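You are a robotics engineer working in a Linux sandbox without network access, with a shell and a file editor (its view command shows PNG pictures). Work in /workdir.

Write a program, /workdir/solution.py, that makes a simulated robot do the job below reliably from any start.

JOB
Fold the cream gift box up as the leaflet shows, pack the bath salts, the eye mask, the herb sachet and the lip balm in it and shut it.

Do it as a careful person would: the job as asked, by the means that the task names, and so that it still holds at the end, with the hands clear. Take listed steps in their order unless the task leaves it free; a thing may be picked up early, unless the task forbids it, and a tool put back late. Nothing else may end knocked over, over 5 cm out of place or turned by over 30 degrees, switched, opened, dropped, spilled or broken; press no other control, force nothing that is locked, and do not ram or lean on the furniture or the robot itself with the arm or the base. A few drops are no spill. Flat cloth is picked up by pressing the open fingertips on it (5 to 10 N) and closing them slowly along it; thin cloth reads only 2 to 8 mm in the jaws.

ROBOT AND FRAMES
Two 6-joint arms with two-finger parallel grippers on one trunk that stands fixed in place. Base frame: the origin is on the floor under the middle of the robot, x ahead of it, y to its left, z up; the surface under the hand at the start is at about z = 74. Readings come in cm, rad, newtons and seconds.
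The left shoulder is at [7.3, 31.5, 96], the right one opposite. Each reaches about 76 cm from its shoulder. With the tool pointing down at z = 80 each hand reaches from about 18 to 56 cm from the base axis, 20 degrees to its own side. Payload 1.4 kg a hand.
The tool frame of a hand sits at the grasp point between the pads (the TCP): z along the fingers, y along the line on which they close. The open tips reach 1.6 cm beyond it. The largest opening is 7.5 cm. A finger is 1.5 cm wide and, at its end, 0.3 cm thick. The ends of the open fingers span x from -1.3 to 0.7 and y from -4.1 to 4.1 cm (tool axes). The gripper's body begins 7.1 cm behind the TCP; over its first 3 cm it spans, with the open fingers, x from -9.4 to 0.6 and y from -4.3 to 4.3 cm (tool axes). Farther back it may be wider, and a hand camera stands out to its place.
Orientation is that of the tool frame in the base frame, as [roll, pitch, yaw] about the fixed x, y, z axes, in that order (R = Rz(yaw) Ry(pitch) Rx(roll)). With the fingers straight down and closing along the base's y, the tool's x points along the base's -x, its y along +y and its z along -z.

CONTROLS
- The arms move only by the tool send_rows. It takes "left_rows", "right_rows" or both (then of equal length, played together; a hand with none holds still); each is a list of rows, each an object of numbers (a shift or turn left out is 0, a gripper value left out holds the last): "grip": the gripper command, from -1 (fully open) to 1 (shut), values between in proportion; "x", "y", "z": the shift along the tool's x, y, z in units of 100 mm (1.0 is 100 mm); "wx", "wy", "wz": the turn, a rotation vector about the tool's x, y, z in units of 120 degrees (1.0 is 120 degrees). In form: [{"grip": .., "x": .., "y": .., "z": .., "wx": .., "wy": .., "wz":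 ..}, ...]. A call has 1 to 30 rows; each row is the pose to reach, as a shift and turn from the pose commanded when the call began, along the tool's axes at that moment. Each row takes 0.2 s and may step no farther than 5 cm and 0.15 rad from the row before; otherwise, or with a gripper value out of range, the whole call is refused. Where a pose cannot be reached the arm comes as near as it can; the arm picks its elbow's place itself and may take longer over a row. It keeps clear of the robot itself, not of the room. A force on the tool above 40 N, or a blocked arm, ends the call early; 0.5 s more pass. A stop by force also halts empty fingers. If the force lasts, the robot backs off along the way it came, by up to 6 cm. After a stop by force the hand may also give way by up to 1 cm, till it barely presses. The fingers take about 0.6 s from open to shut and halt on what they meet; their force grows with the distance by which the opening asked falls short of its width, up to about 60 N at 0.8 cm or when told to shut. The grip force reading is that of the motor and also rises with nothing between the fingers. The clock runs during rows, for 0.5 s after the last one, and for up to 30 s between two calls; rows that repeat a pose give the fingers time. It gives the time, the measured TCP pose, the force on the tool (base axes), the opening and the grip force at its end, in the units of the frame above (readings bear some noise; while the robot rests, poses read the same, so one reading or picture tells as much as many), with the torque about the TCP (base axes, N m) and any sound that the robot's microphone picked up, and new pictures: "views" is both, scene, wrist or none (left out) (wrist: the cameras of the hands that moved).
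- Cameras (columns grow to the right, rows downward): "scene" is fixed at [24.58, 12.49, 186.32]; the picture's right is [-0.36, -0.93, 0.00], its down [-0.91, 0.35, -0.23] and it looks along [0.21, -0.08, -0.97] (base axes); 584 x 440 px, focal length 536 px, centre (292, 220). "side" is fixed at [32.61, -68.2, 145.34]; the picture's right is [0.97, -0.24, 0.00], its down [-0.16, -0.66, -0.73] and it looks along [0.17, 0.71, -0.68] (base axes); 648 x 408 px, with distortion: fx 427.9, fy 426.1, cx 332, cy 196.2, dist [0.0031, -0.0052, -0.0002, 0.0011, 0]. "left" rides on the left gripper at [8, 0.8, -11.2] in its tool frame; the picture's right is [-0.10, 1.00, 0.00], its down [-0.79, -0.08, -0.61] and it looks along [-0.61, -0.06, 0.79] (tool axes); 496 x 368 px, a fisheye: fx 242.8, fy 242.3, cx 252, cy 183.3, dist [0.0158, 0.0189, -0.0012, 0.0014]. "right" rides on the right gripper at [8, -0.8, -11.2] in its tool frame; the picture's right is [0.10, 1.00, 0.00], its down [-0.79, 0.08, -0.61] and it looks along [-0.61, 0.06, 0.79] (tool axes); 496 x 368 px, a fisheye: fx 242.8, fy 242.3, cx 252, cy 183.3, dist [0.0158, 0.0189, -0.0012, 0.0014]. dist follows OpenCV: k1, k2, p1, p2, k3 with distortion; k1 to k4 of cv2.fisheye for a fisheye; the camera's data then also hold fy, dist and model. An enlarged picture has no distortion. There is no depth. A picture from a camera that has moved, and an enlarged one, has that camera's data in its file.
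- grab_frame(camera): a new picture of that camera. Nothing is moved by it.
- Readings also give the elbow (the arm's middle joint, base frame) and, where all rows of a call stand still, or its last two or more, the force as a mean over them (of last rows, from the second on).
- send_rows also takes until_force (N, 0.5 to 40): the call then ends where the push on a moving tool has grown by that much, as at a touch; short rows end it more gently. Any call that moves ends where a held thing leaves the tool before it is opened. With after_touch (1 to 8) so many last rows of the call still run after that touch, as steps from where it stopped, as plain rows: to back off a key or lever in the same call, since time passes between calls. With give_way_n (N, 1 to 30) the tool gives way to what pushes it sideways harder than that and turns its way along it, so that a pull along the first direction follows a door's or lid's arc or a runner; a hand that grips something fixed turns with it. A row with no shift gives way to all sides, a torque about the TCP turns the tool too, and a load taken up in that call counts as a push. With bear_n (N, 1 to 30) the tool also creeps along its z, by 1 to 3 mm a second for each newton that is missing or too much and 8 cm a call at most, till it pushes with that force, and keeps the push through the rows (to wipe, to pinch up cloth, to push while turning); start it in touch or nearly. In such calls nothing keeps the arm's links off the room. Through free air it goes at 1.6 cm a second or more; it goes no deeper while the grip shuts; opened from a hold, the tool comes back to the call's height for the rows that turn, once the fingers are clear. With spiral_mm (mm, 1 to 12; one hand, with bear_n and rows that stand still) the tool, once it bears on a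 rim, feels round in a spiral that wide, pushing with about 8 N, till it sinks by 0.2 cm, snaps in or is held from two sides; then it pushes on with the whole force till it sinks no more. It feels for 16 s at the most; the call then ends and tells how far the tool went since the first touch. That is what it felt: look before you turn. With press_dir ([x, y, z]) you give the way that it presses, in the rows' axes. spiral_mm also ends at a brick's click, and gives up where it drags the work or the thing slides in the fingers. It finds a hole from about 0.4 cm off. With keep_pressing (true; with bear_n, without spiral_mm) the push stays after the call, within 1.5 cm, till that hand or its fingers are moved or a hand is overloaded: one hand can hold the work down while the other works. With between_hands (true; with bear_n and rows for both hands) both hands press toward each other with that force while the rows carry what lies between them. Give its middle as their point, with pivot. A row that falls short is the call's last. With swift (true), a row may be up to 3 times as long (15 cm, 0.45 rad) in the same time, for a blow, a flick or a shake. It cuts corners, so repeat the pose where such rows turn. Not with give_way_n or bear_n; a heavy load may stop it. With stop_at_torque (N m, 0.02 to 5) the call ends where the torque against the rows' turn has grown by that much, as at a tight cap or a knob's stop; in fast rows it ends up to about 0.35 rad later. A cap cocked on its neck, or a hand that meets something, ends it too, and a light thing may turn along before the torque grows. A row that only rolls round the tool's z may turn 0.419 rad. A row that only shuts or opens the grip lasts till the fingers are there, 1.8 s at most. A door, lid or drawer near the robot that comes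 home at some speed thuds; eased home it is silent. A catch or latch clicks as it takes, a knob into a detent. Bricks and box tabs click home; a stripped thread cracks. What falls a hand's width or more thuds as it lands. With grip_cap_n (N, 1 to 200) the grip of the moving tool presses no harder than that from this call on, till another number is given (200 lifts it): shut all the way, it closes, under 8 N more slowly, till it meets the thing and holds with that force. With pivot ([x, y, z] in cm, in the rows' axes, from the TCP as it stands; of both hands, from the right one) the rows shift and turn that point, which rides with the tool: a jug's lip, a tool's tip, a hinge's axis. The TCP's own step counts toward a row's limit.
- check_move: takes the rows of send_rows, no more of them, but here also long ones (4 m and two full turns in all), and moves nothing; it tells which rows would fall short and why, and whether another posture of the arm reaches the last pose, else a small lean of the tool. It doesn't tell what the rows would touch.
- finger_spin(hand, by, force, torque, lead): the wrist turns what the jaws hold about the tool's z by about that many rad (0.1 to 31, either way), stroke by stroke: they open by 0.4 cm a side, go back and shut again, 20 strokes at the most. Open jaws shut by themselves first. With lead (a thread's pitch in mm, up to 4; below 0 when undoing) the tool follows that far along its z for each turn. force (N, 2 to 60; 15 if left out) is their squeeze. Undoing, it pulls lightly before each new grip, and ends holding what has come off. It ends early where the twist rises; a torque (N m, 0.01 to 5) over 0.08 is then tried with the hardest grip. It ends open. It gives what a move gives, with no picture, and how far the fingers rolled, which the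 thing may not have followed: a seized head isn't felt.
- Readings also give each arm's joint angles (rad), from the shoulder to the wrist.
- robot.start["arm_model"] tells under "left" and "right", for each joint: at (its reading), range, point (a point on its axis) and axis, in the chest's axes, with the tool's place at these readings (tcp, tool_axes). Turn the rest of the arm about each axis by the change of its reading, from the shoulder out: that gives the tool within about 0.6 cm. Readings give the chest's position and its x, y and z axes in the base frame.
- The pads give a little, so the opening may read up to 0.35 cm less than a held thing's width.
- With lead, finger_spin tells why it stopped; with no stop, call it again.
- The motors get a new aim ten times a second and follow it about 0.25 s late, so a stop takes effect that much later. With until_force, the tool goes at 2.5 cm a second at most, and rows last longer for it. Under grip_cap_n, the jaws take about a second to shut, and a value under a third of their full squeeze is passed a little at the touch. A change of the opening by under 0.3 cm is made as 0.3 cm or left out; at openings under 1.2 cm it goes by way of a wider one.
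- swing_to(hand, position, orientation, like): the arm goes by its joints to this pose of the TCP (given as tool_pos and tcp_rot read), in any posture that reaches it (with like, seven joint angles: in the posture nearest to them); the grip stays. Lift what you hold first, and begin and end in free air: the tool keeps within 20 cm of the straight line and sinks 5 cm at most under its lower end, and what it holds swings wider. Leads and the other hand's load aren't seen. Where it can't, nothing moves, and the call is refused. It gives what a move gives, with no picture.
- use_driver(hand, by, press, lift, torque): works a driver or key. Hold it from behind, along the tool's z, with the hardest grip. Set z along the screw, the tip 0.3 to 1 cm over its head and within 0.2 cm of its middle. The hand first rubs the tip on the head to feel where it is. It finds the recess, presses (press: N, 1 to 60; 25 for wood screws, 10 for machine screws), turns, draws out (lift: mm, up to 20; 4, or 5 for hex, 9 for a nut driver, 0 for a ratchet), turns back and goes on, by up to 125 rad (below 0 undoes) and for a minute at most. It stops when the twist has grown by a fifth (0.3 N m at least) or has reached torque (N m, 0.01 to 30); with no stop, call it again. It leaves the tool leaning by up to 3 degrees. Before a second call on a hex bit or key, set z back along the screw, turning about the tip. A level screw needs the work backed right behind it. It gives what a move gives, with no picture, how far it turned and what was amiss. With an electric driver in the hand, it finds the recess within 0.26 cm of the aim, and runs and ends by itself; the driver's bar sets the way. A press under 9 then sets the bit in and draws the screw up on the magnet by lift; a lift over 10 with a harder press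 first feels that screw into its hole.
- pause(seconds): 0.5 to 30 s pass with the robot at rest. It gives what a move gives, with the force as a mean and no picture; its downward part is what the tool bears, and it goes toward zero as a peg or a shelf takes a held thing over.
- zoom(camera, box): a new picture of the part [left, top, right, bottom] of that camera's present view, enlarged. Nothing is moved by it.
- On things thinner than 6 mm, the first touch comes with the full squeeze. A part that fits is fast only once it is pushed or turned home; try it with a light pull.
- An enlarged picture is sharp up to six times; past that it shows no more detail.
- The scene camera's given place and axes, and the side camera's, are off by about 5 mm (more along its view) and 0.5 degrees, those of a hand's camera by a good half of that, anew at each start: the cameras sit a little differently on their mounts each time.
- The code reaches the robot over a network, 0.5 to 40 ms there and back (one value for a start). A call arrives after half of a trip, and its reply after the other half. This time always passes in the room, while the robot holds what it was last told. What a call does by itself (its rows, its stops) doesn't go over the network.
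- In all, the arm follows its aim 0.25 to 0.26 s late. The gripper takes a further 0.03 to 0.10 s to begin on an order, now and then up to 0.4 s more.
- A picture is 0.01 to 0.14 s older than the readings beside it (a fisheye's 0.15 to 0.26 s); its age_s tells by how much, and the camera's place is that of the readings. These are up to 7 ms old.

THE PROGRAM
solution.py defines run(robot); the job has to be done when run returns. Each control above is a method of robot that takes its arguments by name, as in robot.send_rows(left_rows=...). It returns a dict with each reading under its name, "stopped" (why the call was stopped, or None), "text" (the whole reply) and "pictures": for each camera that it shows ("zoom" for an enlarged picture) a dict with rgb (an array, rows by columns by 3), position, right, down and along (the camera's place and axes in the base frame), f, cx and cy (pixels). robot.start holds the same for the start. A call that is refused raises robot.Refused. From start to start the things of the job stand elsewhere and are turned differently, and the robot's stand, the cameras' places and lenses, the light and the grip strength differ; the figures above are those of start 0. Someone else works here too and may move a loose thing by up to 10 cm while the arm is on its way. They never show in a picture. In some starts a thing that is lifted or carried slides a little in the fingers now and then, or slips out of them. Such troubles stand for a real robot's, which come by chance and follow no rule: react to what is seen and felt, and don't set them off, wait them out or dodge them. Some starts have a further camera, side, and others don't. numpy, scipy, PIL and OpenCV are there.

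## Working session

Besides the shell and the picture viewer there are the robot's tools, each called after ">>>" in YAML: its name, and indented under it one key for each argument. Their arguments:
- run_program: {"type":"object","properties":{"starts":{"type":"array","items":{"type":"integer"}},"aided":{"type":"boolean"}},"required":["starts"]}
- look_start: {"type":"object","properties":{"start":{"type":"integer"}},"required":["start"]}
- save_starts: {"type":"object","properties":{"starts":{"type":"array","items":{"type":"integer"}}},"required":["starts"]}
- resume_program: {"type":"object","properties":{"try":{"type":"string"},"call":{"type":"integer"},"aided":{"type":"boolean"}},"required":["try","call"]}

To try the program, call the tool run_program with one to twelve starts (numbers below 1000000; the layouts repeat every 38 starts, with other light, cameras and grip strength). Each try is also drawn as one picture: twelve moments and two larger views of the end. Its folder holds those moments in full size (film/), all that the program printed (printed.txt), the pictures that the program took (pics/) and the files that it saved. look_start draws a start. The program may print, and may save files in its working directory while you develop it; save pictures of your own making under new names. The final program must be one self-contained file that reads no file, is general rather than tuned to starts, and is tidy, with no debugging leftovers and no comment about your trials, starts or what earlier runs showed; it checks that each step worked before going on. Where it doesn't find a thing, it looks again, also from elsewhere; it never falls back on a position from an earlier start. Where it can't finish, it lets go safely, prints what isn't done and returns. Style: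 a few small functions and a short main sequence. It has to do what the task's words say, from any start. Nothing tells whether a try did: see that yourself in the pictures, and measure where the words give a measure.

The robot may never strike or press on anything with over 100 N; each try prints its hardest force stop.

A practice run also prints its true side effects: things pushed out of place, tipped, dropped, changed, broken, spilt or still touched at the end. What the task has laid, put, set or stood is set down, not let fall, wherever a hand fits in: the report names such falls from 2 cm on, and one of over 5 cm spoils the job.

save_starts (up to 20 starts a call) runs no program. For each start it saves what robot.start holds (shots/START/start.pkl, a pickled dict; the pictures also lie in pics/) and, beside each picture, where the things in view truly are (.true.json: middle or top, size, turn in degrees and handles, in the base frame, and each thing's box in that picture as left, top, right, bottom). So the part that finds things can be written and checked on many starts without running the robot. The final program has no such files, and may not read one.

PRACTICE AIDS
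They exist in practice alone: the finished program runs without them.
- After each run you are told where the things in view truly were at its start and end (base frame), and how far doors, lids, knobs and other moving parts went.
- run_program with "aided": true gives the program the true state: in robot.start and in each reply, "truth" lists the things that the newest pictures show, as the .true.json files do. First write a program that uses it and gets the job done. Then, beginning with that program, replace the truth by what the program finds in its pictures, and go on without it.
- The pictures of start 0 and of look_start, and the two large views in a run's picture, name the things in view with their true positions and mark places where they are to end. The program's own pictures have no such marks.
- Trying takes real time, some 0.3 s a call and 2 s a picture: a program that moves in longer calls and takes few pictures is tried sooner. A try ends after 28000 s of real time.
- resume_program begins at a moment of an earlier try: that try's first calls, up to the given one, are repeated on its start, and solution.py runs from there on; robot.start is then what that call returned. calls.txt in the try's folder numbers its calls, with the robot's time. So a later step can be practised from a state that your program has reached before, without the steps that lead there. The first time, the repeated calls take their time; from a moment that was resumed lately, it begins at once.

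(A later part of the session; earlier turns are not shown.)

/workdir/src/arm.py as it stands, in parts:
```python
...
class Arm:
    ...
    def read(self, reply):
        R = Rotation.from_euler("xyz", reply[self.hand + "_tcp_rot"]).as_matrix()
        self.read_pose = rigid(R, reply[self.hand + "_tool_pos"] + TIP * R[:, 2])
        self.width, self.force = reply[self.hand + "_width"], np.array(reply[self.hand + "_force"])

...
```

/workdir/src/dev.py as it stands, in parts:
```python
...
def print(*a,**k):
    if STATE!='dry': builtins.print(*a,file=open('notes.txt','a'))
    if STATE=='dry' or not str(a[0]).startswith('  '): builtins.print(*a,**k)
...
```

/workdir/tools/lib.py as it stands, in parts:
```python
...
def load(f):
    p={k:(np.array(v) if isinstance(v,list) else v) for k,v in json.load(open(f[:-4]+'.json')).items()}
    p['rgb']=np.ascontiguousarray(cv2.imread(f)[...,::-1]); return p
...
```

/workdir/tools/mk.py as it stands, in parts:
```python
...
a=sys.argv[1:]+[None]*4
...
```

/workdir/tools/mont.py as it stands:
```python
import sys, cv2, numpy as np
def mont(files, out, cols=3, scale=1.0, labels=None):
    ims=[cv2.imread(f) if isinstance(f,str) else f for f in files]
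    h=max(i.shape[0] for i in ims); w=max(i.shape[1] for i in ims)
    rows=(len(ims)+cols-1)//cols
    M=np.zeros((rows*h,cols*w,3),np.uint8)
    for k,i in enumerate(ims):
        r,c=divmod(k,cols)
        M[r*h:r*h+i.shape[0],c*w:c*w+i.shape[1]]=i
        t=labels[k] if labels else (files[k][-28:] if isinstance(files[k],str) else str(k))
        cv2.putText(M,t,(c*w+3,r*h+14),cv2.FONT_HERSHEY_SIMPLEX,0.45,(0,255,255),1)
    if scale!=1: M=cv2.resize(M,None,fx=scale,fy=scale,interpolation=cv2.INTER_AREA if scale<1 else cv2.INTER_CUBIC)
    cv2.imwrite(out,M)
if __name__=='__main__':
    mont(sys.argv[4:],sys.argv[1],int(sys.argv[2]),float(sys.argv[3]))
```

```bash
cd /workdir && cat src/est.py src/kin.py src/cam.py; cat tools/mk.py tools/t6.py tools/fake.py
```

```text
# ---------------------------------------------------------------- what is known, and how well

CREASES = [name for name in PANELS if name != "floor"]
MOUNT = [0.3] * 3 + [0.007] * 3
SPREAD = {"left": [0.03] * 6, "right": [0.03] * 6, "left camera": MOUNT, "right camera": MOUNT,
          "scene camera": [0.6, 0.6, 1.2] + [0.01] * 3, "sway": [0.08] * 3 + [0.004] * 3,
          "box": [2.0, 2.0, 0.05, 0.1], "creases": [0.2] * len(CREASES)}


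class Belief:
    """Kalman estimate of the joints' offsets, the cameras' mounts, the box's place and its creases' angles."""

    def __init__(self):
        ends = np.cumsum([len(s) for s in SPREAD.values()])
        self.index = {name: np.arange(end - len(s), end) for (name, s), end in zip(SPREAD.items(), ends)}
        self.index.update({name: self.index["creases"][[k]] for k, name in enumerate(CREASES)})
        self.x = np.zeros(ends[-1])
        self.P = np.diag(np.concatenate(list(SPREAD.values())) ** 2)

    def __getitem__(self, name):
        return self.x[self.index[name]]

    def assume(self, name, value, spread):
        i = self.index[name]
        self.x[i], self.P[i, :], self.P[:, i] = value, 0, 0
        self.P[i, i] = np.square(spread)

    def doubt(self, name, spread):
        self.P[self.index[name], self.index[name]] += np.square(spread)

    def slopes(self, predict, names):
        """The prediction, and how it changes with each of the unknowns named."""
        base = predict()
        J = np.zeros((*base.shape, len(self.x)))
        for i in np.concatenate([self.index[name] for name in names]):
            self.x[i] += 1e-4
            J[..., i] = (predict() - base) / 1e-4
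            self.x[i] -= 1e-4
        return base, J

    def fuse(self, before, J, miss, noise, slack=0.0):
        """One step of a robust update of the estimate `before`. Returns the covariance that goes with it."""
        miss = miss + J @ (self.x - before)
        step, prior = self.x - before, np.linalg.inv(self.P)
        for wide in (4.0, 2.0, 1.0, 1.0):
            weight = 1 / noise ** 2 / (1 + ((miss - J @ step) / (wide * np.maximum(slack, noise))) ** 2)
            P = np.linalg.inv(prior + J.T @ (J * weight[:, None]))
            step = P @ J.T @ (weight * miss)
        self.x = before + step
        return P

    def learn(self, predict, names, seen, noise):
        base, J = self.slopes(predict, names)
        spread = np.sqrt(((J @ self.P) * J).sum(1))
        self.P = self.fuse(self.x.copy(), J, seen - base, np.full(len(J), noise), spread)

    @property
    def box(self):
        return placed(self["box"])

    @property
    def angles(self):
        return dict(zip(CREASES, self["creases"]))


class View:
    """A picture together with the way its camera's true pose follows from the belief."""

    def __init__(self, belief, pic, arm=None, blockers=np.zeros((0, 4))):
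        self.belief, self.pic, self.arm, self.blockers = belief, pic, arm, blockers
        self.name = arm.hand if arm else "scene"
        self.q = arm.q if arm else None
        self.mount = inverse(arm.read_pose) @ camera_pose(pic) if arm else camera_pose(pic)
        self.unknowns = [self.name + " camera"] + ([self.name, "sway"] if arm else [])
        rgb = cv2.GaussianBlur(pic["rgb"].astype(np.float32), (0, 0), 0.7)
        self.light = rgb.mean(2)
        self.warmth = (rgb[..., 0] - rgb[..., 2]) / (self.light + 10)

    def on_hand(self):
        return self.mount @ nudge(self.belief[self.name + " camera"])

    def camera(self):
        if not self.arm:
            return self.on_hand()
        return self.arm.true_pose(self.q) @ nudge(self.belief["sway"]) @ self.on_hand()

    def pixels(self, points):
        return pixels(self.pic, carry(inverse(self.camera()), points))

    def shows(self, points):
        """Which points lie in the picture, with no arm in front of them."""
        camera, size = self.camera(), np.array(self.light.shape[::-1])
        rays, balls = carry(inverse(camera), points), carry(inverse(camera), self.blockers[:, :3])
        far, uv = np.linalg.norm(rays, axis=1)[:, None], pixels(self.pic, rays)
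        along = np.clip(rays / far @ balls.T, 0, far)
        past = np.sqrt(np.maximum((balls ** 2).sum(1) - 2 * along * (rays / far @ balls.T) + along ** 2, 0))
        hidden = (past < 1.15 * self.blockers[:, 3] + 0.2) & (np.linalg.norm(balls, axis=1) > self.blockers[:, 3] + 3)
        return ~hidden.any(1) & np.all((uv > 6) & (uv < size - 6), 1) & (rays[:, 2] > 0.4 * far[:, 0])


def outline_samples():
    """Points along the panels' edges in the flat blank: panel number, place and outward direction."""
    found = []
    for k, (_, _, _, outline) in enumerate(PANELS.values()):
        corners = np.array(outline, float)
        sign = np.sign(cv2.contourArea(corners.astype(np.float32), True))
        for a, b in zip(corners, np.roll(corners, -1, 0)):
            along = unit(b - a)
            for s in np.arange(0.3, np.linalg.norm(b - a) - 0.2, 0.5):
                found.append([k, *(a + s * along), CARD / 2, sign * along[1], -sign * along[0], 0])
    found = np.array(found)
    return found[:, 0].astype(int), found[:, 1:4], found[:, 4:]


EDGE_PANEL, EDGE_POINT, EDGE_OUT = outline_samples()


def panel_poses(belief):
    return belief.box @ np.array(list(folded(belief.angles).values()))


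def place_points(poses, points):
    return np.einsum("nij,nj->ni", poses[:, :3, :3], points) + poses[:, :3, 3]


def first_hits(poses, eye, points):
    """For rays from the eye through the points, where each first meets a panel (1 is at the point), and which."""
    nearest, which = np.full(len(points), np.inf), np.full(len(points), -1)
    for k, (T, mask) in enumerate(zip(poses, PANEL_MASKS)):
        e, p = carry(inverse(T), eye), carry(inverse(T), points)
        for face in (0.0, CARD):
            t = (face - e[2]) / (p[:, 2] - e[2] + 1e-9)
            cell = np.clip(((e + t[:, None] * (p - e))[:, :2] + 35) * 10, 0, 699).astype(int)
            hit = (mask[cell[:, 1], cell[:, 0]] > 0) & (t > 0) & (t < nearest)
            nearest[hit], which[hit] = t[hit], k
    return nearest, which


PANEL_MASKS = [cv2.fillPoly(np.zeros((700, 700), np.uint8), [((np.array(o) + 35) * 160 - 8).astype(np.int32)], 1, shift=4)
               for _, _, _, o in PANELS.values()]


def outlines(view):
    """The edge points that show against the table: panel, place in the blank, and outward direction in the picture."""
    poses, eye = panel_poses(view.belief), view.camera()[:3, 3]
    T = poses[EDGE_PANEL]
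    middle = place_points(T, EDGE_POINT)
    local_eye = np.einsum("nji,nj->ni", T[:, :3, :3], eye - middle)
    far_face = -np.sign(local_eye[:, 2]) * np.sign((local_eye * EDGE_OUT).sum(1))
    points = EDGE_POINT + far_face[:, None] * UP * CARD / 2
    along = np.cross(UP, EDGE_OUT)
    across = np.cross(along, local_eye)
    across *= (np.sign((across * EDGE_OUT).sum(1)) / np.linalg.norm(across, axis=1))[:, None]
    uv = view.pixels(place_points(T, points))
    tangent = view.pixels(place_points(T, points + 0.05 * along)) - uv
    normal = tangent[:, ::-1] * [1, -1] / (np.linalg.norm(tangent, axis=1)[:, None] + 1e-9)
    normal *= np.sign((normal * (view.pixels(place_points(T, points + 0.05 * across)) - uv)).sum(1))[:, None]
    clear = np.all([first_hits(poses, eye, place_points(T, points + gap * across))[1] < 0 for gap in (0.2, 0.7)], 0)
    keep = clear & view.shows(middle)
    return EDGE_PANEL[keep], points[keep], normal[keep]


def nearest_edges(view, uv, normal, reach):
    """How far out along each normal the card ends in the picture, and whether it does."""
    s = np.arange(-reach.max() - 3, reach.max() + 3.01, 0.5)
    line = uv[:, None] + normal[:, None] * s[None, :, None]
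    warmth, light = sample(view.warmth, line), sample(view.light, line)
    drop = (warmth[:, :-4] - warmth[:, 4:]) * (np.minimum(light[:, :-4], light[:, 4:]) > 55)
    k = (drop * (np.abs(s[2:-2]) <= reach[:, None]))[:, 1:-1].argmax(1) + 1
    a, b, c = (drop[np.arange(len(k)), k + d] for d in (-1, 0, 1))
    return s[2:-2][k] + 0.25 * np.clip((a - c) / (a - 2 * b + c - 1e-9), -1, 1), b > 0.1


def fit_box(view):
    """Brings the belief in line with the box's outline in a picture. Returns the share of it that was found."""
    belief = view.belief
    belief.assume("sway", 0, SPREAD["sway"])
    before, P, share = belief.x.copy(), belief.P, 0.0
    for most in (25, 14, 8, 4, 3):
        panel, points, normal = outlines(view)
        if len(panel) < 10:
            return 0.0
        uv, J = belief.slopes(lambda: view.pixels(place_points(panel_poses(belief)[panel], points)),
                              view.unknowns + ["box", "creases"])
        J = np.einsum("ni,nij->nj", normal, J)
        reach = np.clip(2.5 * np.sqrt(((J @ belief.P) * J).sum(1)), 3, most)
        miss, found = nearest_edges(view, uv, normal, reach)
        P = belief.fuse(before, J[found], miss[found], np.ones(found.sum()), reach[found] / 4)
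        share = np.mean(found & (np.abs(miss) < 1.5))
    belief.P = P
    return share


def fit_fingertips(view):
    """Learns where the hand camera sits from the dark fingertips against the card."""
    half = view.arm.width / 2 + 0.17
    tips = np.array([[0.6, y, 0.03] for y in ((-half, half) if half > 2 else (0.0,))])

    def predict():
        return pixels(view.pic, carry(inverse(view.on_hand()), tips)).ravel()

    seen = []
    for u, v in predict().reshape(-1, 2):
        grid = np.stack(np.meshgrid(u + np.arange(-18, 18, 0.25), v + np.arange(-18, 30, 0.25)), -1)
        patch = sample(view.light, grid)
        dark = patch < np.mean(np.percentile(patch, [5, 70]))
        count, labels = cv2.connectedComponents(dark.astype(np.uint8))
        rows, columns = np.nonzero(labels == np.argmax(np.bincount(labels[-1], dark[-1], count)))
        if np.percentile(patch, 70) < 2 * np.percentile(patch, 5) or not 8 < rows.min() < 150:
            return False
        top = rows < rows.min() + 8
        seen += [grid[rows[top], columns[top], 0].mean(), grid[rows.min(), 0, 1]]
    view.seen = np.array(seen) - predict()
    view.belief.learn(predict, [view.name + " camera"], np.array(seen), 0.5)
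    return True
from collections import namedtuple
from contextlib import contextmanager
from functools import lru_cache
from itertools import islice, product

import numpy as np
import cv2
from scipy.spatial.distance import cdist
from scipy.spatial.transform import Rotation

# ---------------------------------------------------------------- geometry
# Lengths are in cm. A hand's pose is a 4 x 4 matrix: the tool's axes, placed at the fingertips.

UP = np.array([0.0, 0.0, 1.0])


def unit(v):
    v = np.asarray(v, float)
    return v / (np.linalg.norm(v) + 1e-12)


def cross(a, b):
    return np.array([a[1] * b[2] - a[2] * b[1], a[2] * b[0] - a[0] * b[2], a[0] * b[1] - a[1] * b[0]])


def rotation(vector):
    return cv2.Rodrigues(np.asarray(vector, float))[0]


def rotvec(R):
    return Rotation.from_matrix(R).as_rotvec()


def turn(axis, degrees):
    return rotation(unit(axis) * np.radians(degrees))


def heading(degrees):
    return np.array([np.cos(np.radians(degrees)), np.sin(np.radians(degrees)), 0.0])


def rigid(R, t):
    T = np.eye(4)
    T[:3, :3], T[:3, 3] = R, t
    return T


def placed(place):
    """The pose of something that stands at x, y, z and is turned about the upright."""
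    return rigid(rotation(place[3] * UP), place[:3])


def nudge(six):
    return rigid(rotation(six[3:]), six[:3])


def inverse(T):
    return rigid(T[:3, :3].T, -T[:3, :3].T @ T[:3, 3])


def carry(T, points):
    return np.asarray(points, float) @ T[:3, :3].T + T[:3, 3]


def shifted(T, by):
    return rigid(T[:3, :3], T[:3, 3] + by)


def between(A, B, part):
    R = A[:3, :3] @ rotation(part * rotvec(A[:3, :3].T @ B[:3, :3]))
    return rigid(R, A[:3, 3] + part * (B[:3, 3] - A[:3, 3]))


def apart(A, B):
    """Distance (cm) and angle (rad) between two poses."""
    return np.linalg.norm(B[:3, 3] - A[:3, 3]), np.linalg.norm(rotvec(A[:3, :3].T @ B[:3, :3]))


def frame(z, x):
    """Tool axes with the fingers along z and the hand camera towards x."""
    z = unit(z)
    x = unit(np.asarray(x, float) - z * np.dot(x, z))
    return np.column_stack([x, cross(z, x), z])


def lean(towards, tilt, camera):
    """Tool axes pointing down with the camera on one heading, then leant over towards another (degrees)."""
    return turn(cross(UP, heading(towards)), tilt) @ frame(-UP, heading(camera))


# ---------------------------------------------------------------- the arms

SIDE = {"left": 1.0, "right": -1.0}
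TIP = 1.6
ARM_BASE = np.array([6.0, -30.0, 96.0])
JOINT_LOW = np.array([-2.583, -1.536, 0.35, -1.536, 0.035, -2.059])
JOINT_HIGH = np.array([3.019, 2.059, 3.054, 1.536, 3.107, 2.059])


def forward(hand, q):
    """The hand's pose at these joint angles, and a point and the axis of each joint. The left arm is a mirror image."""
    mirror = np.array([1.0, -SIDE[hand], 1.0])
    out, n = heading(np.degrees(q[0])), heading(np.degrees(q[0]) + 90)

    def along(pitch):
        return np.sin(pitch) * out + np.cos(pitch) * UP

    shoulder = ARM_BASE + 2.0 * out
    elbow = shoulder + 26.4 * along(q[1])
    fore = elbow + 24.5 * along(q[1] + q[2]) - 6.0 * along(q[1] + q[2] + np.pi / 2)
    u = along(q[1] + q[2] + q[3])
    wrist = fore + 7.4 * u
    z, x0 = np.cos(q[4]) * n + np.sin(q[4]) * u, cross(n, u)
    x = np.cos(q[5]) * x0 + np.sin(q[5]) * cross(z, x0)
    pose = rigid(frame(z * mirror, x * mirror), (wrist + (16.63 + TIP) * z + 4.4 * x) * mirror)
    points = np.array([ARM_BASE, shoulder, elbow, fore, wrist, wrist]) * mirror
    return pose, points, np.array([UP, n, n, n, x0, z]) * mirror * mirror[1]


def joints_for(hand, pose):
    """Joint angles for a pose; where it is too far away, the elbow's angle falls below its range."""
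    mirror = np.array([1.0, -SIDE[hand], 1.0])
    x, z = pose[:3, 0] * mirror, pose[:3, 2] * mirror
    wrist = pose[:3, 3] * mirror - (16.63 + TIP) * z - 4.4 * x - ARM_BASE
    q1 = np.arctan2(wrist[1], wrist[0])
    out, n = heading(np.degrees(q1)), heading(np.degrees(q1) + 90)
    pitch = np.arctan2(z @ out, z[2])
    u = np.sin(pitch) * out + np.cos(pitch) * UP
    r, h = (wrist - 7.4 * u) @ out - 2.0, wrist[2] - 7.4 * u[2]
    a, b = 26.4, np.hypot(24.5, 6.0)
    c = (r * r + h * h - a * a - b * b) / (2 * a * b)
    bend = np.arccos(np.clip(c, -1, 1))
    q2 = np.arctan2(r, h) - np.arctan2(b * np.sin(bend), a + b * np.cos(bend))
    q3 = bend + np.arctan2(6.0, 24.5) - max(0.0, c - 1)
    q4 = (pitch - q2 - q3 + np.pi) % (2 * np.pi) - np.pi
    x0 = cross(n, u)
    return np.array([q1, q2, q3, q4, np.arccos(np.clip(z @ n, -1, 1)), np.arctan2(cross(x0, x) @ z, x0 @ x)])


def joint_margin(hand, pose):
    """How far (rad) a pose lies inside the joints' ranges; negative where it can't be reached."""
    q = joints_for(hand, pose)
    return float(np.minimum(q - JOINT_LOW, JOINT_HIGH - q).min())


def jacobian(hand, q):
    """Shift (cm) and turn of the fingertips for a radian of each joint."""
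    pose, points, axes = forward(hand, q)
    return np.vstack([np.cross(axes, pose[:3, 3] - points).T, axes.T])


def wrench(force, arm=(0, 0, 0)):
    """A force that acts this far from the middle of the fingertips, and its moment."""
    return np.concatenate([force, cross(arm, force)])


# ---------------------------------------------------------------- cameras

def camera_pose(pic):
    return rigid(np.column_stack([pic["right"], pic["down"], pic["along"]]), pic["position"])


def pixels(pic, c):
    """Pixel indices (column, row) of points given in the camera's own axes."""
    z = np.maximum(c[..., 2], 1e-6)
    if pic.get("model") == "fisheye":
        r = np.hypot(c[..., 0], c[..., 1]) + 1e-9
        a = np.arctan2(r, c[..., 2])
        k = pic["dist"]
        scale = a * (1 + a ** 2 * (k[0] + a ** 2 * (k[1] + a ** 2 * (k[2] + a ** 2 * k[3])))) / r
        x, y = c[..., 0] * scale, c[..., 1] * scale
    else:
        x, y = c[..., 0] / z, c[..., 1] / z
    return np.stack([x * pic["f"] + pic["cx"] - 0.5, y * pic.get("fy", pic["f"]) + pic["cy"] - 0.5], -1)


def sample(image, uv):
    uv = np.asarray(uv, np.float32)
    flat = uv.reshape(-1, uv.shape[-2], 2) if uv.ndim > 2 else uv[None]
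    out = cv2.remap(image, flat, None, cv2.INTER_LINEAR, borderMode=cv2.BORDER_REPLICATE)
    return out.reshape(uv.shape[:-1] + image.shape[2:])
"""mk.py main.py [until] [run from]"""
import sys,glob,pickle,base64,py_compile,os
mods=os.environ.get('MODS','kin model cam est arm body plan fold place').split()
a=sys.argv[1:]+[None]*4
src=''.join(open(f'/workdir/src/{m}.py').read() for m in mods)+open('/workdir/src/dev.py').read()+'\n'+open('/workdir/src/'+a[0]).read()
state=None
if a[2]:
    d=sorted(glob.glob('/workdir/runs/%03d_*'%int(a[2])))[0]; m=pickle.load(open(d+'/log.pkl','rb'))['marks'][a[3]]
    state=base64.b64encode(pickle.dumps(m)); print(os.path.basename(d),'call',m['n'])
open('/workdir/solution.py','w').write(src+f'\nUNTIL={a[1]!r}\nFROM={a[3]!r}\nSTATE={state!r}\n'); py_compile.compile('/workdir/solution.py',doraise=True)
"""t6.py START... : dry run of the whole job with an ideal robot and ideal outcomes"""
exec(open('/workdir/tools/dry.py').read())
exec(open('/workdir/src/m1.py').read())
from multiprocessing import Pool
import io,contextlib
def wrap(f,result):
    def g(work,arm,*a):
        f(work,arm,*a)
        for k,v in result(a[-1]).items(): work.belief.assume(k,v,1)
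    return g
crept=lambda steps:{k:max(0,rest_after(v)) for k,v in steps[-1].angles.items()}
prise,raise_side,raise_back=(wrap(f,crept) for f in(prise,raise_side,raise_back))
twist=wrap(twist,lambda s:s[-1].angles); roll_over=wrap(roll_over,lambda s:{**s[-1].angles,'front ear+':90,'front ear-':90,'side+':88,'side-':88})
def one(s):
  with contextlib.redirect_stdout(io.StringIO()) as o:
    w=Dev(Fake(int(s))); w.verbose=False; w.dry=True; w.look=lambda arm=None:None; w.sync(); w.true_board(); w.edge=true_edge(w.robot.start); t=time.time()
    print('START',s,w.belief['box'][[0,1,3]]*[1,1,57.3],'edge',w.edge)
    for a in w.arms: park(w,a)
    for n,f in TODO[1:]:
        try: print(n); f(w)
        except Trouble as e: print('TROUBLE',n,e); break
    print('END',w.robot.n,round(w.robot.clock),round(time.time()-t))
  L=o.getvalue().split('\n')
  return '\n'.join(L) if os.environ.get('V') else ' '.join(l if l[:3] in('STA','TRO','END') else L[k-1:][0][:0]+'\n     '+next(x for x in L[k::-1] if x[:1]!=' ')+l for k,l in enumerate(L) if l[:3] in('STA','TRO','END') or 'slid' in l)
if __name__=='__main__':
    for r in Pool(2).imap(one,sys.argv[1:]): print(r,flush=True)
"""dry run of solution.py with an ideal robot: fake.py START"""
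import sys,json,pickle,numpy as np,copy
from scipy.spatial.transform import Rotation as Ro
class Fake:
    Refused=RuntimeError
    def __init__(s,start):
        s.start=pickle.load(open(f'/workdir/shots/{start}/start.pkl','rb')); s.truth=json.load(open(f'/workdir/shots/{start}/pics/000_scene.true.json'))['things']
        s.start['truth']=s.truth; s.st={k:v for k,v in s.start.items() if k not in('pictures','text')}
    def send_rows(s,**kw):
        n=0
        for h in('left','right'):
            if h+'_rows' in kw:
                n=len(kw[h+'_rows']); assert n<=30
                r=kw[h+'_rows'][-1]; R=Ro.from_euler('xyz',s.st[h+'_tcp_rot'])
                s.st[h+'_tool_pos']=np.array(s.st[h+'_tool_pos'])+R.apply([r['x']*10,r['y']*10,r['z']*10])
                s.st[h+'_tcp_rot']=(R*Ro.from_rotvec(np.radians(120)*np.array([r['wx'],r['wy'],r['wz']]))).as_euler('xyz')
                if 'grip' in r: s.st[h+'_width']=(1-r['grip'])*3.75
        s.st['clock']+=.2*n+.5
        return dict(s.st,stopped=None)
    def pause(s,seconds): s.st['clock']+=seconds; return dict(s.st,stopped=None)
    def grab_frame(s,camera): return dict(s.start)
    def zoom(s,camera,box): return dict(s.st,pictures={'zoom':s.start['pictures'][camera]})
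```

View /workdir/start0/pics/000_scene.png

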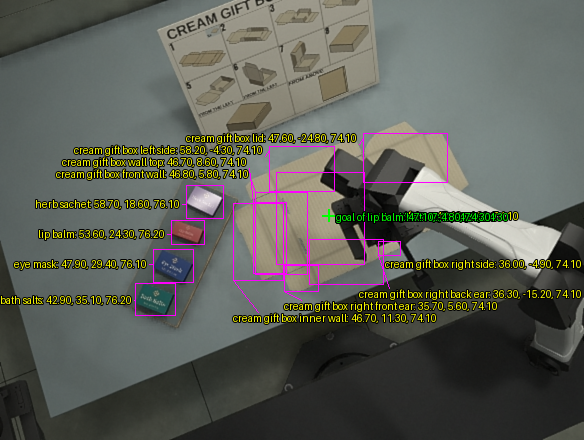

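```bash
cd /workdir && cat runs/039_start0/notes.txt | cut -c1-170; echo; cat runs/039_start37/notes.txt | cut -c1-170
```

```text
skip 0
left [ 26. -37.  58. -72.  31.  -3.] [-0.04  0.18 -0.38]
right [-24.  58. -77. 103.   7. -23.] [0.17 0.16 0.48]
== begin call 20 t=40 real 29 box [47.1, -4.6, 74.1] -178.0 0 
  plan 1.4 at [  37.    -12.   -178.01] right (4, 1, 0) pin [3. 0.] [ 0.46 -0.23  0.86] [-0.4 -0.9 -0. ] 1.2s
  aim 0.96 [-0.1  -0.13  0.26]
  slid True [  37.    -12.     74.   -178.01] [  38.2   -11.1    74.   -172.01]
  plan 1.2 at [  38.2   -11.1  -172.01] right (0, -1, 0) pin [ 3.  -2.5] [ 0.32 -0.2   0.93] [-0.5 -0.8 -0. ] 1.5s
  aim 0.48 [ 0.11 -0.13  0.08]
   43 0>-0 [-13.84  -0.63   0.04] lack [ 0.14  0.63 -0.12] F [0.  0.6 0. ]
   44 8>-0 [-13.66  -0.88   0.09] lack [-0.16  0.25  0.62] F [  0.  -11.    1.1]
   45 15>5 [-13.86  -0.95   0.66] lack [0.16 0.32 0.71] F [  0.9 -11.    4. ]
   46 23>17 [-13.82  -1.01   1.83] lack [0.32 0.38 0.18] F [  2.3 -11.    8.2]
   47 23>2 [-8.89  0.03  0.5 ] lack [-4.61 -0.65  1.51] F [  3.3 -10.6  10.1]
  aim 0.52 [ 0.14 -0.15  0.13]
   55 2>2 [-13.73  -0.55   0.14] lack [ 0.03  0.55 -0.14] F [-0.   0.6 -0. ]
   56 9>2 [-13.56  -0.77   0.21] lack [-0.13  0.21  0.54] F [  0. -11.   1.]
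   57 16>8 [-13.74  -0.8    0.83] lack [0.16 0.25 0.52] F [  0.8 -11.    3.8]
   58 23>17 [-13.72  -0.85   1.73] lack [0.33 0.3  0.21] F [  1.9 -11.    7.1]
   59 23>20 [-13.64  -0.82   2.01] lack [ 0.24  0.27 -0.07] F [  2.9 -11.    9.5]
  aim 0.50 [ 0.1  -0.18  0.13]
   68 5>5 [-13.51  -0.58   0.32] lack [-0.29  0.58 -0.17] F [-0.4  0.5  0.3]
   69 18>8 [-13.4   -0.66   0.54] lack [0.08 0.08 0.88] F [ 0.  -8.4  1.8]
   70 32>20 [-13.14  -0.69   1.62] lack [0.27 0.11 0.83] F [ 0.9 -7.7  5.7]
   71 45>35 [-12.54  -0.78   2.81] lack [0.34 0.2  0.55] F [ 1.8 -7.   9.7]
   72 58>56 [-11.39  -0.85   4.11] lack [-0.07  0.28 -0.29] F [ 2.7 -5.  12.9]
   73 70>75 [-9.99 -0.81  4.84] lack [-0.59  0.23 -0.75] F [ 2.9 -3.  13. ]
   74 80>101 [-7.85 -0.63  4.22] lack [-1.97  0.05 -0.08] F [ 2.6 -1.5 11.2]
   75 80>96 [-8.12 -0.53  4.1 ] lack [-1.7  -0.05  0.04] F [ 1.4 -1.5  6.4]
   76 90>86 [-9.09 -0.62  4.07] lack [ 0.06  0.05 -0.02] F [ 0.3 -0.   2.7]
   77 107>99 [-8.14 -0.68  4.05] lack [ 0.45  0.11 -0.15] F [0.3 0.1 3.7]
   78 123>109 [-7.65 -0.78  3.72] lack [ 0.91  0.2  -0.21] F [0.6 0.5 5.1]
   79 123>115 [-7.37 -0.81  3.53] lack [ 0.63  0.23 -0.03] F [1.2 2.1 5.9]
   80 140>136 [-6.44 -0.86  2.92] lack [ 0.5   0.28 -0.07] F [1.9 3.7 7.2]
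   81 140>137 [-6.48 -0.92  2.87] lack [ 0.54  0.34 -0.01] F [2.5 5.1 9.1]
== side- call 86 t=136 real 166 box [38.3, -11.1, 74.1] -172.0 0 s-=80 fE-=-1 bE-=-1
  plan 1.0 at [  38.3   -11.1  -172.01] right (-4, 1, 0) pin [ 0.  -2.5] [-0.09 -0.36  0.93] [ 0.5 -0.8 -0.3] 8.7s
  aim 0.66 [ 0.3   0.33 -0.09]
   101 0>1 [14.29  4.29 -1.27] lack [-0.28 -0.29  0.01] F [-0.2 -0.3 -0. ]
   102 15>16 [13.93  4.33  0.21] lack [ 0.24 -0.04 -0.22] F [ 0.  -8.4  1.6]
   103 30>10 [13.7   4.24  1.04] lack [0.01 0.05 0.14] F [ 1.7 -7.7 -2.7]
   104 45>2 [10.79  4.09  2.81] lack [ 2.18  0.21 -0.61] F [ 1.  -7.  -0.5]
   105 45>2 [15.36  3.49  1.82] lack [-2.39  0.8   0.39] F [  5.6  -7.  -10.3]
   106 58>2 [9.91 5.42 3.4 ] lack [ 2.26 -1.13 -0.51] F [-2.2 -5.   2.8]
   107 58>2 [12.24  3.16  3.74] lack [-0.06  1.13 -0.85] F [ 4.4 -5.  -3.9]
   108 70>2 [13.16  3.96  3.03] lack [-1.92  0.33  0.36] F [ 1.5 -3.  -2.6]
   109 70>2 [12.07  4.75  3.05] lack [-0.83 -0.46  0.33] F [-0.2 -3.  -0.3]
   110 80>2 [9.86 4.14 3.77] lack [ 0.57  0.15 -0.13] F [ 0.8 -1.5  1. ]
   111 90>2 [9.23 4.2  3.86] lack [ 0.37  0.1  -0.13] F [0.2 0.  0.7]
   112 107>2 [7.76 4.22 3.78] lack [ 0.49  0.07 -0.19] F [0.  0.  1.1]
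   113 123>2 [6.75 4.26 3.24] lack [ 0.55  0.04 -0.05] F [-0.  -0.3  1.5]
   114 140>2 [5.97 4.24 2.56] lack [ 0.54  0.05 -0.01] F [-0.4  0.1  0.8]
   115 140>2 [5.82 4.43 2.53] lack [ 0.68 -0.14  0.01] F [-0.9  0.3  1. ]
  aim 0.67 [ 0.09  0.15 -0.04]
   128 2>2 [14.3   4.64 -1.11] lack [-0.28 -0.64 -0.03] F [-0.2 -0.7  0. ]
   129 16>15 [13.63  5.19  0.32] lack [ 0.52 -0.55 -0.21] F [ 0.  -8.4  1.7]
   130 30>2 [13.37  4.69  1.01] lack [ 0.34 -0.05  0.24] F [ 3.9 -7.7 -6.5]
   131 45>2 [13.53  4.54  1.94] lack [-0.55  0.09  0.3 ] F [ 3.9 -7.  -5.6]
   132 58>2 [11.95  4.51  3.1 ] lack [ 0.23  0.13 -0.18] F [ 2.  -5.  -1.6]
   133 70>2 [12.02  4.49  3.12] lack [-0.77  0.15  0.3 ] F [ 2.  -3.  -1.4]
   134 80>2 [10.65  4.5   3.65] lack [-0.21  0.14  0.01] F [ 1.3 -1.5  0. ]
   135 90>2 [9.36 4.48 3.9 ] lack [ 0.24  0.16 -0.14] F [0.9 0.  0.7]
   136 107>2 [7.53 4.42 3.64] lack [ 0.73  0.22 -0.02] F [ 0.8 -0.3  1.4]
   137 123>2 [6.1  4.58 3.52] lack [ 1.21  0.05 -0.3 ] F [-0.3  1.9 -0.2]
   138 123>2 [6.4  4.67 3.49] lack [ 0.91 -0.03 -0.27] F [-0.6  1.6 -2. ]
   139 140>2 [6.19 4.77 2.65] lack [ 0.33 -0.13 -0.08] F [-0.5  1.  -2.1]
   140 140>2 [5.6  4.79 2.62] lack [ 0.91 -0.15 -0.05] F [-0.3  0.7 -0.2]
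   141 140>2 [5.84 4.78 2.63] lack [ 0.67 -0.15 -0.06] F [-0.5  0.6 -2.6]
  aim 0.68 [ 0.02 -0.05 -0.01]
   154 2>4 [14.25  4.21 -0.88] lack [-0.24 -0.21 -0.2 ] F [-0.2 -0.2  0.2]
   155 16>19 [13.74  4.46  0.8 ] lack [ 0.36 -0.25 -0.49] F [ 0.  -8.4  1.7]
   156 31>5 [13.6   4.14  1.63] lack [ 0.04  0.07 -0.2 ] F [ 3.6 -7.7 -7.8]
   157 45>5 [15.49  4.01  2.  ] lack [-2.56  0.19  0.41] F [ 4.1 -7.  -8.7]
   158 45>5 [9.49 5.01 3.5 ] lack [ 3.44 -0.81 -1.09] F [-1.4 -7.   1.9]
  aim 0.68 [-0.05  0.08  0.  ]
   169 5>5 [14.22  4.5  -0.83] lack [-0.21 -0.5   0.01] F [-0.1 -0.5 -0. ]
   170 18>18 [13.79  4.63  0.49] lack [ 0.23 -0.12 -0.22] F [ 0.  -8.4  1.8]
   171 32>13 [13.65  4.58  1.2 ] lack [-0.07 -0.07  0.1 ] F [ 1.7 -7.7 -2.3]
   172 45>5 [11.04  4.37  2.68] lack [ 1.87  0.14 -0.47] F [ 1.5 -7.  -0.7]
   173 45>5 [14.11  3.86  1.79] lack [-1.2   0.64  0.42] F [ 4.9 -7.  -8.4]
   174 58>5 [11.63  4.93  2.68] lack [ 0.48 -0.43  0.21] F [ 0.3 -5.  -0.8]
   175 70>5 [12.09  4.38  2.76] lack [-0.92  0.12  0.63] F [ 1.9 -3.  -1.3]
   176 70>5 [11.5   4.5   2.94] lack [-0.33  0.    0.45] F [ 1.3 -3.  -0.1]
   177 80>5 [10.05  4.43  3.48] lack [0.31 0.07 0.15] F [ 1.1 -1.5  0.9]
   178 90>5 [8.91 4.38 3.89] lack [ 0.61  0.12 -0.16] F [0.9 0.  1. ]
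   179 107>5 [7.52 4.49 3.73] lack [ 0.66  0.02 -0.14] F [0.5 0.6 0.9]
   180 123>5 [6.27 4.49 3.41] lack [ 0.96  0.02 -0.22] F [0.3 1.  0.6]
   181 123>5 [6.31 4.5  3.41] lack [ 0.92  0.01 -0.22] F [ 0.1  0.9 -1. ]
   182 140>5 [6.04 4.62 2.69] lack [ 0.4  -0.12 -0.15] F [-0.1  0.8 -1.6]
   183 140>5 [6.   4.64 2.53] lack [ 0.44 -0.14  0.01] F [0.2 0.2 0.6]
  aim 0.67 [ 0.03 -0.02 -0.02]
   196 5>7 [14.35  4.39 -0.76] lack [-0.34 -0.39 -0.09] F [-0.3 -0.4  0.1]
   197 18>21 [13.89  4.51  0.67] lack [ 0.26 -0.13 -0.32] F [ 0.  -8.4  1.8]
   198 32>11 [13.75  4.29  1.26] lack [-0.04  0.1   0.13] F [ 2.2 -7.7 -3.8]
   199 45>6 [11.77  4.33  2.72] lack [ 1.27  0.05 -0.42] F [ 1.4 -7.  -1.6]
   200 45>6 [13.61  3.76  2.51] lack [-0.57  0.63 -0.21] F [ 3.9 -7.  -7.1]
   201 58>6 [13.66  4.26  2.88] lack [-1.42  0.12  0.1 ] F [ 1.4 -5.  -3.9]
   202 58>6 [12.47  4.98  2.94] lack [-0.23 -0.59  0.05] F [-0.4 -5.  -1.2]
   203 70>6 [11.94  4.4   3.29] lack [-0.63 -0.02  0.19] F [ 1.1 -3.  -0.8]
   204 80>6 [10.49  4.29  3.74] lack [ 0.01  0.1  -0.01] F [ 0.9 -1.5  0.4]
   205 90>6 [9.39 4.19 3.94] lack [ 0.27  0.19 -0.12] F [0.7 0.  0.9]
   206 107>6 [7.78 4.15 3.88] lack [ 0.54  0.24 -0.2 ] F [0.3 0.1 1.4]
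   207 123>6 [6.46 4.37 3.29] lack [ 0.91  0.02 -0.  ] F [-0.2  0.2  1.4]
   208 123>6 [6.7  4.45 3.27] lack [ 0.66 -0.06  0.01] F [-0.9  1.4 -1.7]
   209 140>6 [5.74 4.38 2.89] lack [ 0.83  0.   -0.25] F [-1.3  2.3 -3.1]
   210 140>6 [5.76 4.56 2.77] lack [ 0.81 -0.17 -0.14] F [-1.3  1.6 -1.8]
  aim 0.67 [-0.04 -0.   -0.  ]
   223 6>6 [14.29  4.56 -0.74] lack [-0.28 -0.56 -0.  ] F [-0.2 -0.6  0. ]
   224 19>20 [13.84  4.66  0.69] lack [ 0.24 -0.1  -0.35] F [ 0.  -8.4  1.8]
   225 32>11 [13.66  4.47  1.39] lack [-0.02  0.08 -0.05] F [ 2.1 -7.7 -3.9]
   226 45>7 [12.41  4.55  2.3 ] lack [ 0.58  0.01 -0.09] F [ 2.  -7.  -3.3]
   227 58>7 [14.13  4.38  2.58] lack [-1.95  0.18  0.32] F [ 3.  -5.  -4.9]
   228 58>7 [11.98  5.17  2.85] lack [ 0.2  -0.61  0.05] F [ 0.4 -5.  -0.9]
   229 70>7 [12.1   4.42  2.87] lack [-0.85  0.14  0.52] F [ 2.3 -3.  -1.3]
   230 70>7 [11.61  4.56  3.  ] lack [-0.36 -0.    0.4 ] F [ 1.7 -3.  -0.2]
   231 80>7 [10.17  4.35  3.48] lack [0.27 0.21 0.16] F [ 1.5 -1.5  0.9]
   232 90>7 [8.93 4.45 3.77] lack [ 0.67  0.11 -0.03] F [0.9 0.  1. ]
   233 107>7 [7.25 4.46 3.92] lack [ 1.01  0.1  -0.33] F [0.2 2.2 0.3]
   234 107>7 [7.72 4.54 3.83] lack [ 0.54  0.01 -0.23] F [-0.   2.  -0.9]
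   235 123>7 [6.76 4.52 3.34] lack [ 0.55  0.04 -0.14] F [ 0.1  1.3 -0.3]
   236 140>7 [5.78 4.69 2.7 ] lack [ 0.73 -0.13 -0.16] F [-0.1  1.2 -0.4]
   237 140>7 [5.74 4.67 2.57] lack [ 0.77 -0.11 -0.02] F [0.  0.7 0.7]
TROUBLE the side+ doesn't stay up
== trouble call 240 t=320 real 403 box [38.7, -11.5, 74.1] -169.0 0 s+=7 s-=80 fE-=-1 bE-=-1

left [-10.  -4.  26. -13. -12. -25.] [ 0.32 -0.04  0.31]
right [-24.   4.  -1.  18. -22.  38.] [ 0.33 -0.08 -0.39]
== begin call 23 t=50 real 37 box [34.3, -6.1, 74.1] 176.0 0 
  plan 1.5 at [ 34.3   -6.1  176.01] right (4, 1, 0) pin [ 5.5 -0. ] [ 0.27 -0.26  0.93] [-0.  -1.  -0.3] 2.3s
  aim 0.91 [-0.08 -0.41  0.31]
   35 0>-0 [-13.85   3.26   0.48] lack [ 0.15  0.74 -0.15] F [0.2 0.7 0.5]
   36 8>-0 [-13.95   3.26   0.56] lack [0.12 0.03 0.59] F [  0.  -11.    1.1]
   37 15>6 [-13.9    3.23   1.08] lack [0.18 0.05 0.73] F [  0.2 -11.    3.7]
   38 23>16 [-13.75   3.23   1.94] lack [0.23 0.06 0.51] F [  0.5 -11.    7.2]
   39 23>22 [-13.47   3.23   2.48] lack [-0.05  0.05 -0.03] F [  0.8 -11.    9.9]
  aim 0.86 [ 0.17 -0.1  -0.08]
   48 8>8 [-13.7    3.4    0.39] lack [-0.14  0.6  -0.15] F [-0.1  0.6  0.4]
   49 20>14 [-13.61   3.41   0.95] lack [ 0.14 -0.01  0.46] F [ 0.  -8.4  1.7]
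   50 33>21 [-13.45   3.43   1.48] lack [ 0.41 -0.03  0.88] F [ 0.1 -7.7  4.2]
   51 33>27 [-13.26   3.43   1.99] lack [ 0.22 -0.03  0.36] F [ 0.3 -7.7  7.5]
   52 45>46 [-12.37   3.44   3.23] lack [-0.05 -0.04 -0.05] F [ 0.4 -7.   9.6]
   53 58>61 [-11.37   3.44   4.06] lack [-0.26 -0.04 -0.3 ] F [ 0.3 -5.  10. ]
   54 70>76 [-10.21   3.49   4.52] lack [-0.52 -0.09 -0.37] F [ 0.2 -3.   9.5]
   55 80>97 [-8.41  3.41  4.4 ] lack [-1.56 -0.01 -0.2 ] F [-0.  -1.5  8.4]
   56 80>96 [-8.42  3.41  4.23] lack [-1.55 -0.01 -0.03] F [-0.3 -1.5  5. ]
   57 90>90 [-8.95  3.35  4.22] lack [-0.23  0.05 -0.11] F [-0.5 -0.   2.3]
   58 107>100 [-8.22  3.23  4.19] lack [ 0.38  0.17 -0.23] F [-0.5 -0.6  2.6]
   59 123>104 [-8.01  2.88  3.64] lack [ 1.12  0.52 -0.08] F [-0.3 -0.8  4. ]
   60 123>111 [-7.63  2.8   3.65] lack [ 0.74  0.6  -0.08] F [0.5 1.1 4.9]
   61 140>136 [-6.41  2.77  2.91] lack [0.32 0.63 0.01] F [1.3 2.3 6.4]
   62 140>136 [-6.4   2.69  2.91] lack [0.31 0.71 0.01] F [2.1 3.1 8.3]
== side- call 67 t=111 real 128 box [34.4, -6.1, 74.1] 176.0 0 s-=79 fE-=-1 bE-=-1
  plan 1.9 at [ 37.   -12.   175.01] left (4, 1, 12) pin [-3.  5.] [-0.04  0.2   0.98] [ 1.   0.2 -0. ] 8.8s
  aim 0.80 [-0.14  0.13  0.1 ]
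  slid True [ 37.   -12.    74.   175.01] [ 36.8  -11.9   74.   175.01]
  plan 2.0 at [ 36.8  -11.9  175.01] left (4, 1, 12) pin [-3.  5.] [-0.04  0.2   0.98] [ 1.   0.2 -0. ] 8.8s
  aim 0.95 [-0.26 -0.07 -0.05]
   92 0>0 [13.29 -4.97  0.17] lack [ 0.41  0.97 -0.05] F [0.5 0.9 0.2]
   93 8>-0 [ 6.4  -5.03  2.34] lack [ 6.85  0.29 -1.5 ] F [  0.  -11.    1.1]
  aim 1.00 [ 0.04 -0.03 -0.06]
   101 0>1 [13.6  -4.89  0.01] lack [0.1  0.89 0.01] F [0.2 0.9 0. ]
   102 8>0 [ 6.94 -4.74  2.27] lack [ 6.61  0.01 -1.59] F [  0.  -11.    1.1]
  aim 0.98 [-0.05  0.16  0.08]
   110 0>0 [13.48 -4.72  0.12] lack [ 0.22  0.72 -0.02] F [0.3 0.7 0.1]
   111 8>1 [ 6.57 -4.84  2.62] lack [ 6.89  0.12 -1.84] F [  0. -11.   1.]
  aim 0.98 [ 0.08 -0.08 -0.11]
   119 1>1 [13.39 -4.99 -0.  ] lack [ 0.31  0.99 -0.04] F [ 0.5  0.9 -0.1]
   120 8>1 [ 6.45 -4.8   2.56] lack [ 6.87  0.01 -1.92] F [  0. -11.   1.]
  aim 1.00 [-0.15  0.11  0.11]
   128 1>1 [13.45 -4.75  0.12] lack [ 0.25  0.75 -0.04] F [0.4 0.7 0. ]
   129 8>1 [ 6.54 -4.82  2.59] lack [ 6.88  0.07 -1.84] F [  0. -11.   1.]
  aim 1.00 [ 0.04 -0.   -0.05]
   137 1>2 [13.46 -4.85 -0.01] lack [0.24 0.85 0.03] F [ 0.4  0.8 -0.1]
   138 8>1 [ 6.61 -4.93  2.46] lack [ 6.81  0.14 -1.83] F [  0. -11.   1.]
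TROUBLE the side+ doesn't stay up
== trouble call 139 t=217 real 268 box [38.5, -11.0, 74.1] 163.0 0 s+=1 s-=79 fE-=-1 bE-=-1
```

```bash
cd /workdir && python3 - <<'E'
import re
s=open('tools/mk.py').read()
s=s.replace("d=sorted(glob.glob('/workdir/runs/%03d_*'%int(a[2])))[0];","r=a[2].split(':'); d=sorted(glob.glob('/workdir/runs/%03d_'%int(r[0])+('start'+r[1] if r[1:] else '*')))[0];")
open('tools/mk.py','w').write(s)
E
cat tools/sub.py tools/dry.py tools/dr.py; cat runs/039_start37/calls.txt | sed -n 80,95p | cut -c1-150; python3 - <<'E'
import pickle,numpy as np
np.set_printoptions(precision=3,suppress=True,linewidth=170)
d=pickle.load(open('/workdir/runs/039_start37/log.pkl','rb'))
for l in d['log'][86:95]:
    T={t['name']:t for t in l.get('truth',[])}
    b=T.get('cream gift box',{})
    print(l['n'],b.get('centre'),b.get('yaw'),np.array(l['left_tool_pos']),np.array(l['left_tcp_rot']),l['left_force'],l['right_force'],[t.get('now') for n,t in T.items() if n.endswith('right side')])
E
```

```text
def sub(f,a,b,n=1):
    f='/workdir/src/'+f; s=open(f).read(); assert s.count(a)>=1 and (n==0 or s.count(a)==n),(f,a,s.count(a)); open(f,'w').write(s.replace(a,b))
def redef(f,name,text):
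    """replace a top-level def/class (or append)"""
    import re
    f='/workdir/src/'+f; s=open(f).read(); m=re.search(r'^(def|class) %s\b.*?(?=^\S|\Z)'%name,s,re.S|re.M)
    new=text.strip('\n')+'\n\n\n' if text.strip() else ''
    s=s[:m.start()]+new+s[m.end():] if m else s.rstrip('\n')+'\n\n\n'+new
    open(f,'w').write(s.rstrip('\n')+'\n')
import os,sys,json,pickle,glob
sys.path.insert(0,'/workdir/tools')
from fake import Fake
from mont import mont
for _f in os.environ.get('MODS','kin model cam est arm body plan fold place').split()+['dev']:
    exec(compile(open(f'/workdir/src/{_f}.py').read(),f'/workdir/src/{_f}.py','exec'),globals())
STATE='dry'
Arm.q=property(lambda s: s.wanted if hasattr(s,'wanted') else joints_for(s.hand,s.read_pose))
"""dry run of solution.py: dr.py START"""
import sys,runpy; sys.path.insert(0,'/workdir/tools')
from fake import Fake
Fake.check_move=lambda s,**k:{'text':'ok'}
import os; os.makedirs('/tmp/dry',exist_ok=True); os.chdir('/tmp/dry')
g={}; exec(compile(open('/workdir/solution.py').read(),'solution.py','exec'),g)
g['Arm'].q=property(lambda s: s.wanted if hasattr(s,'wanted') else g['joints_for'](s.hand,s.read_pose))
g['run'](Fake(int(sys.argv[1])))
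80 137.5 s zoom
81 151.8 s send_rows
82 152.9 s send_rows
83 154.8 s send_rows
84 155.9 s send_rows
85 156.8 s send_rows
86 156.8 s grab_frame
87 156.8 s zoom
88 162.8 s send_rows
89 162.8 s grab_frame
90 164.4 s send_rows
91 165.7 s send_rows
92 167.0 s send_rows
93 168.6 s send_rows
94 169.9 s send_rows
95 169.9 s grab_frameTraceback (most recent call last):
  File "<stdin>", line 7, in <module>
KeyError: 'left_tool_pos'
```

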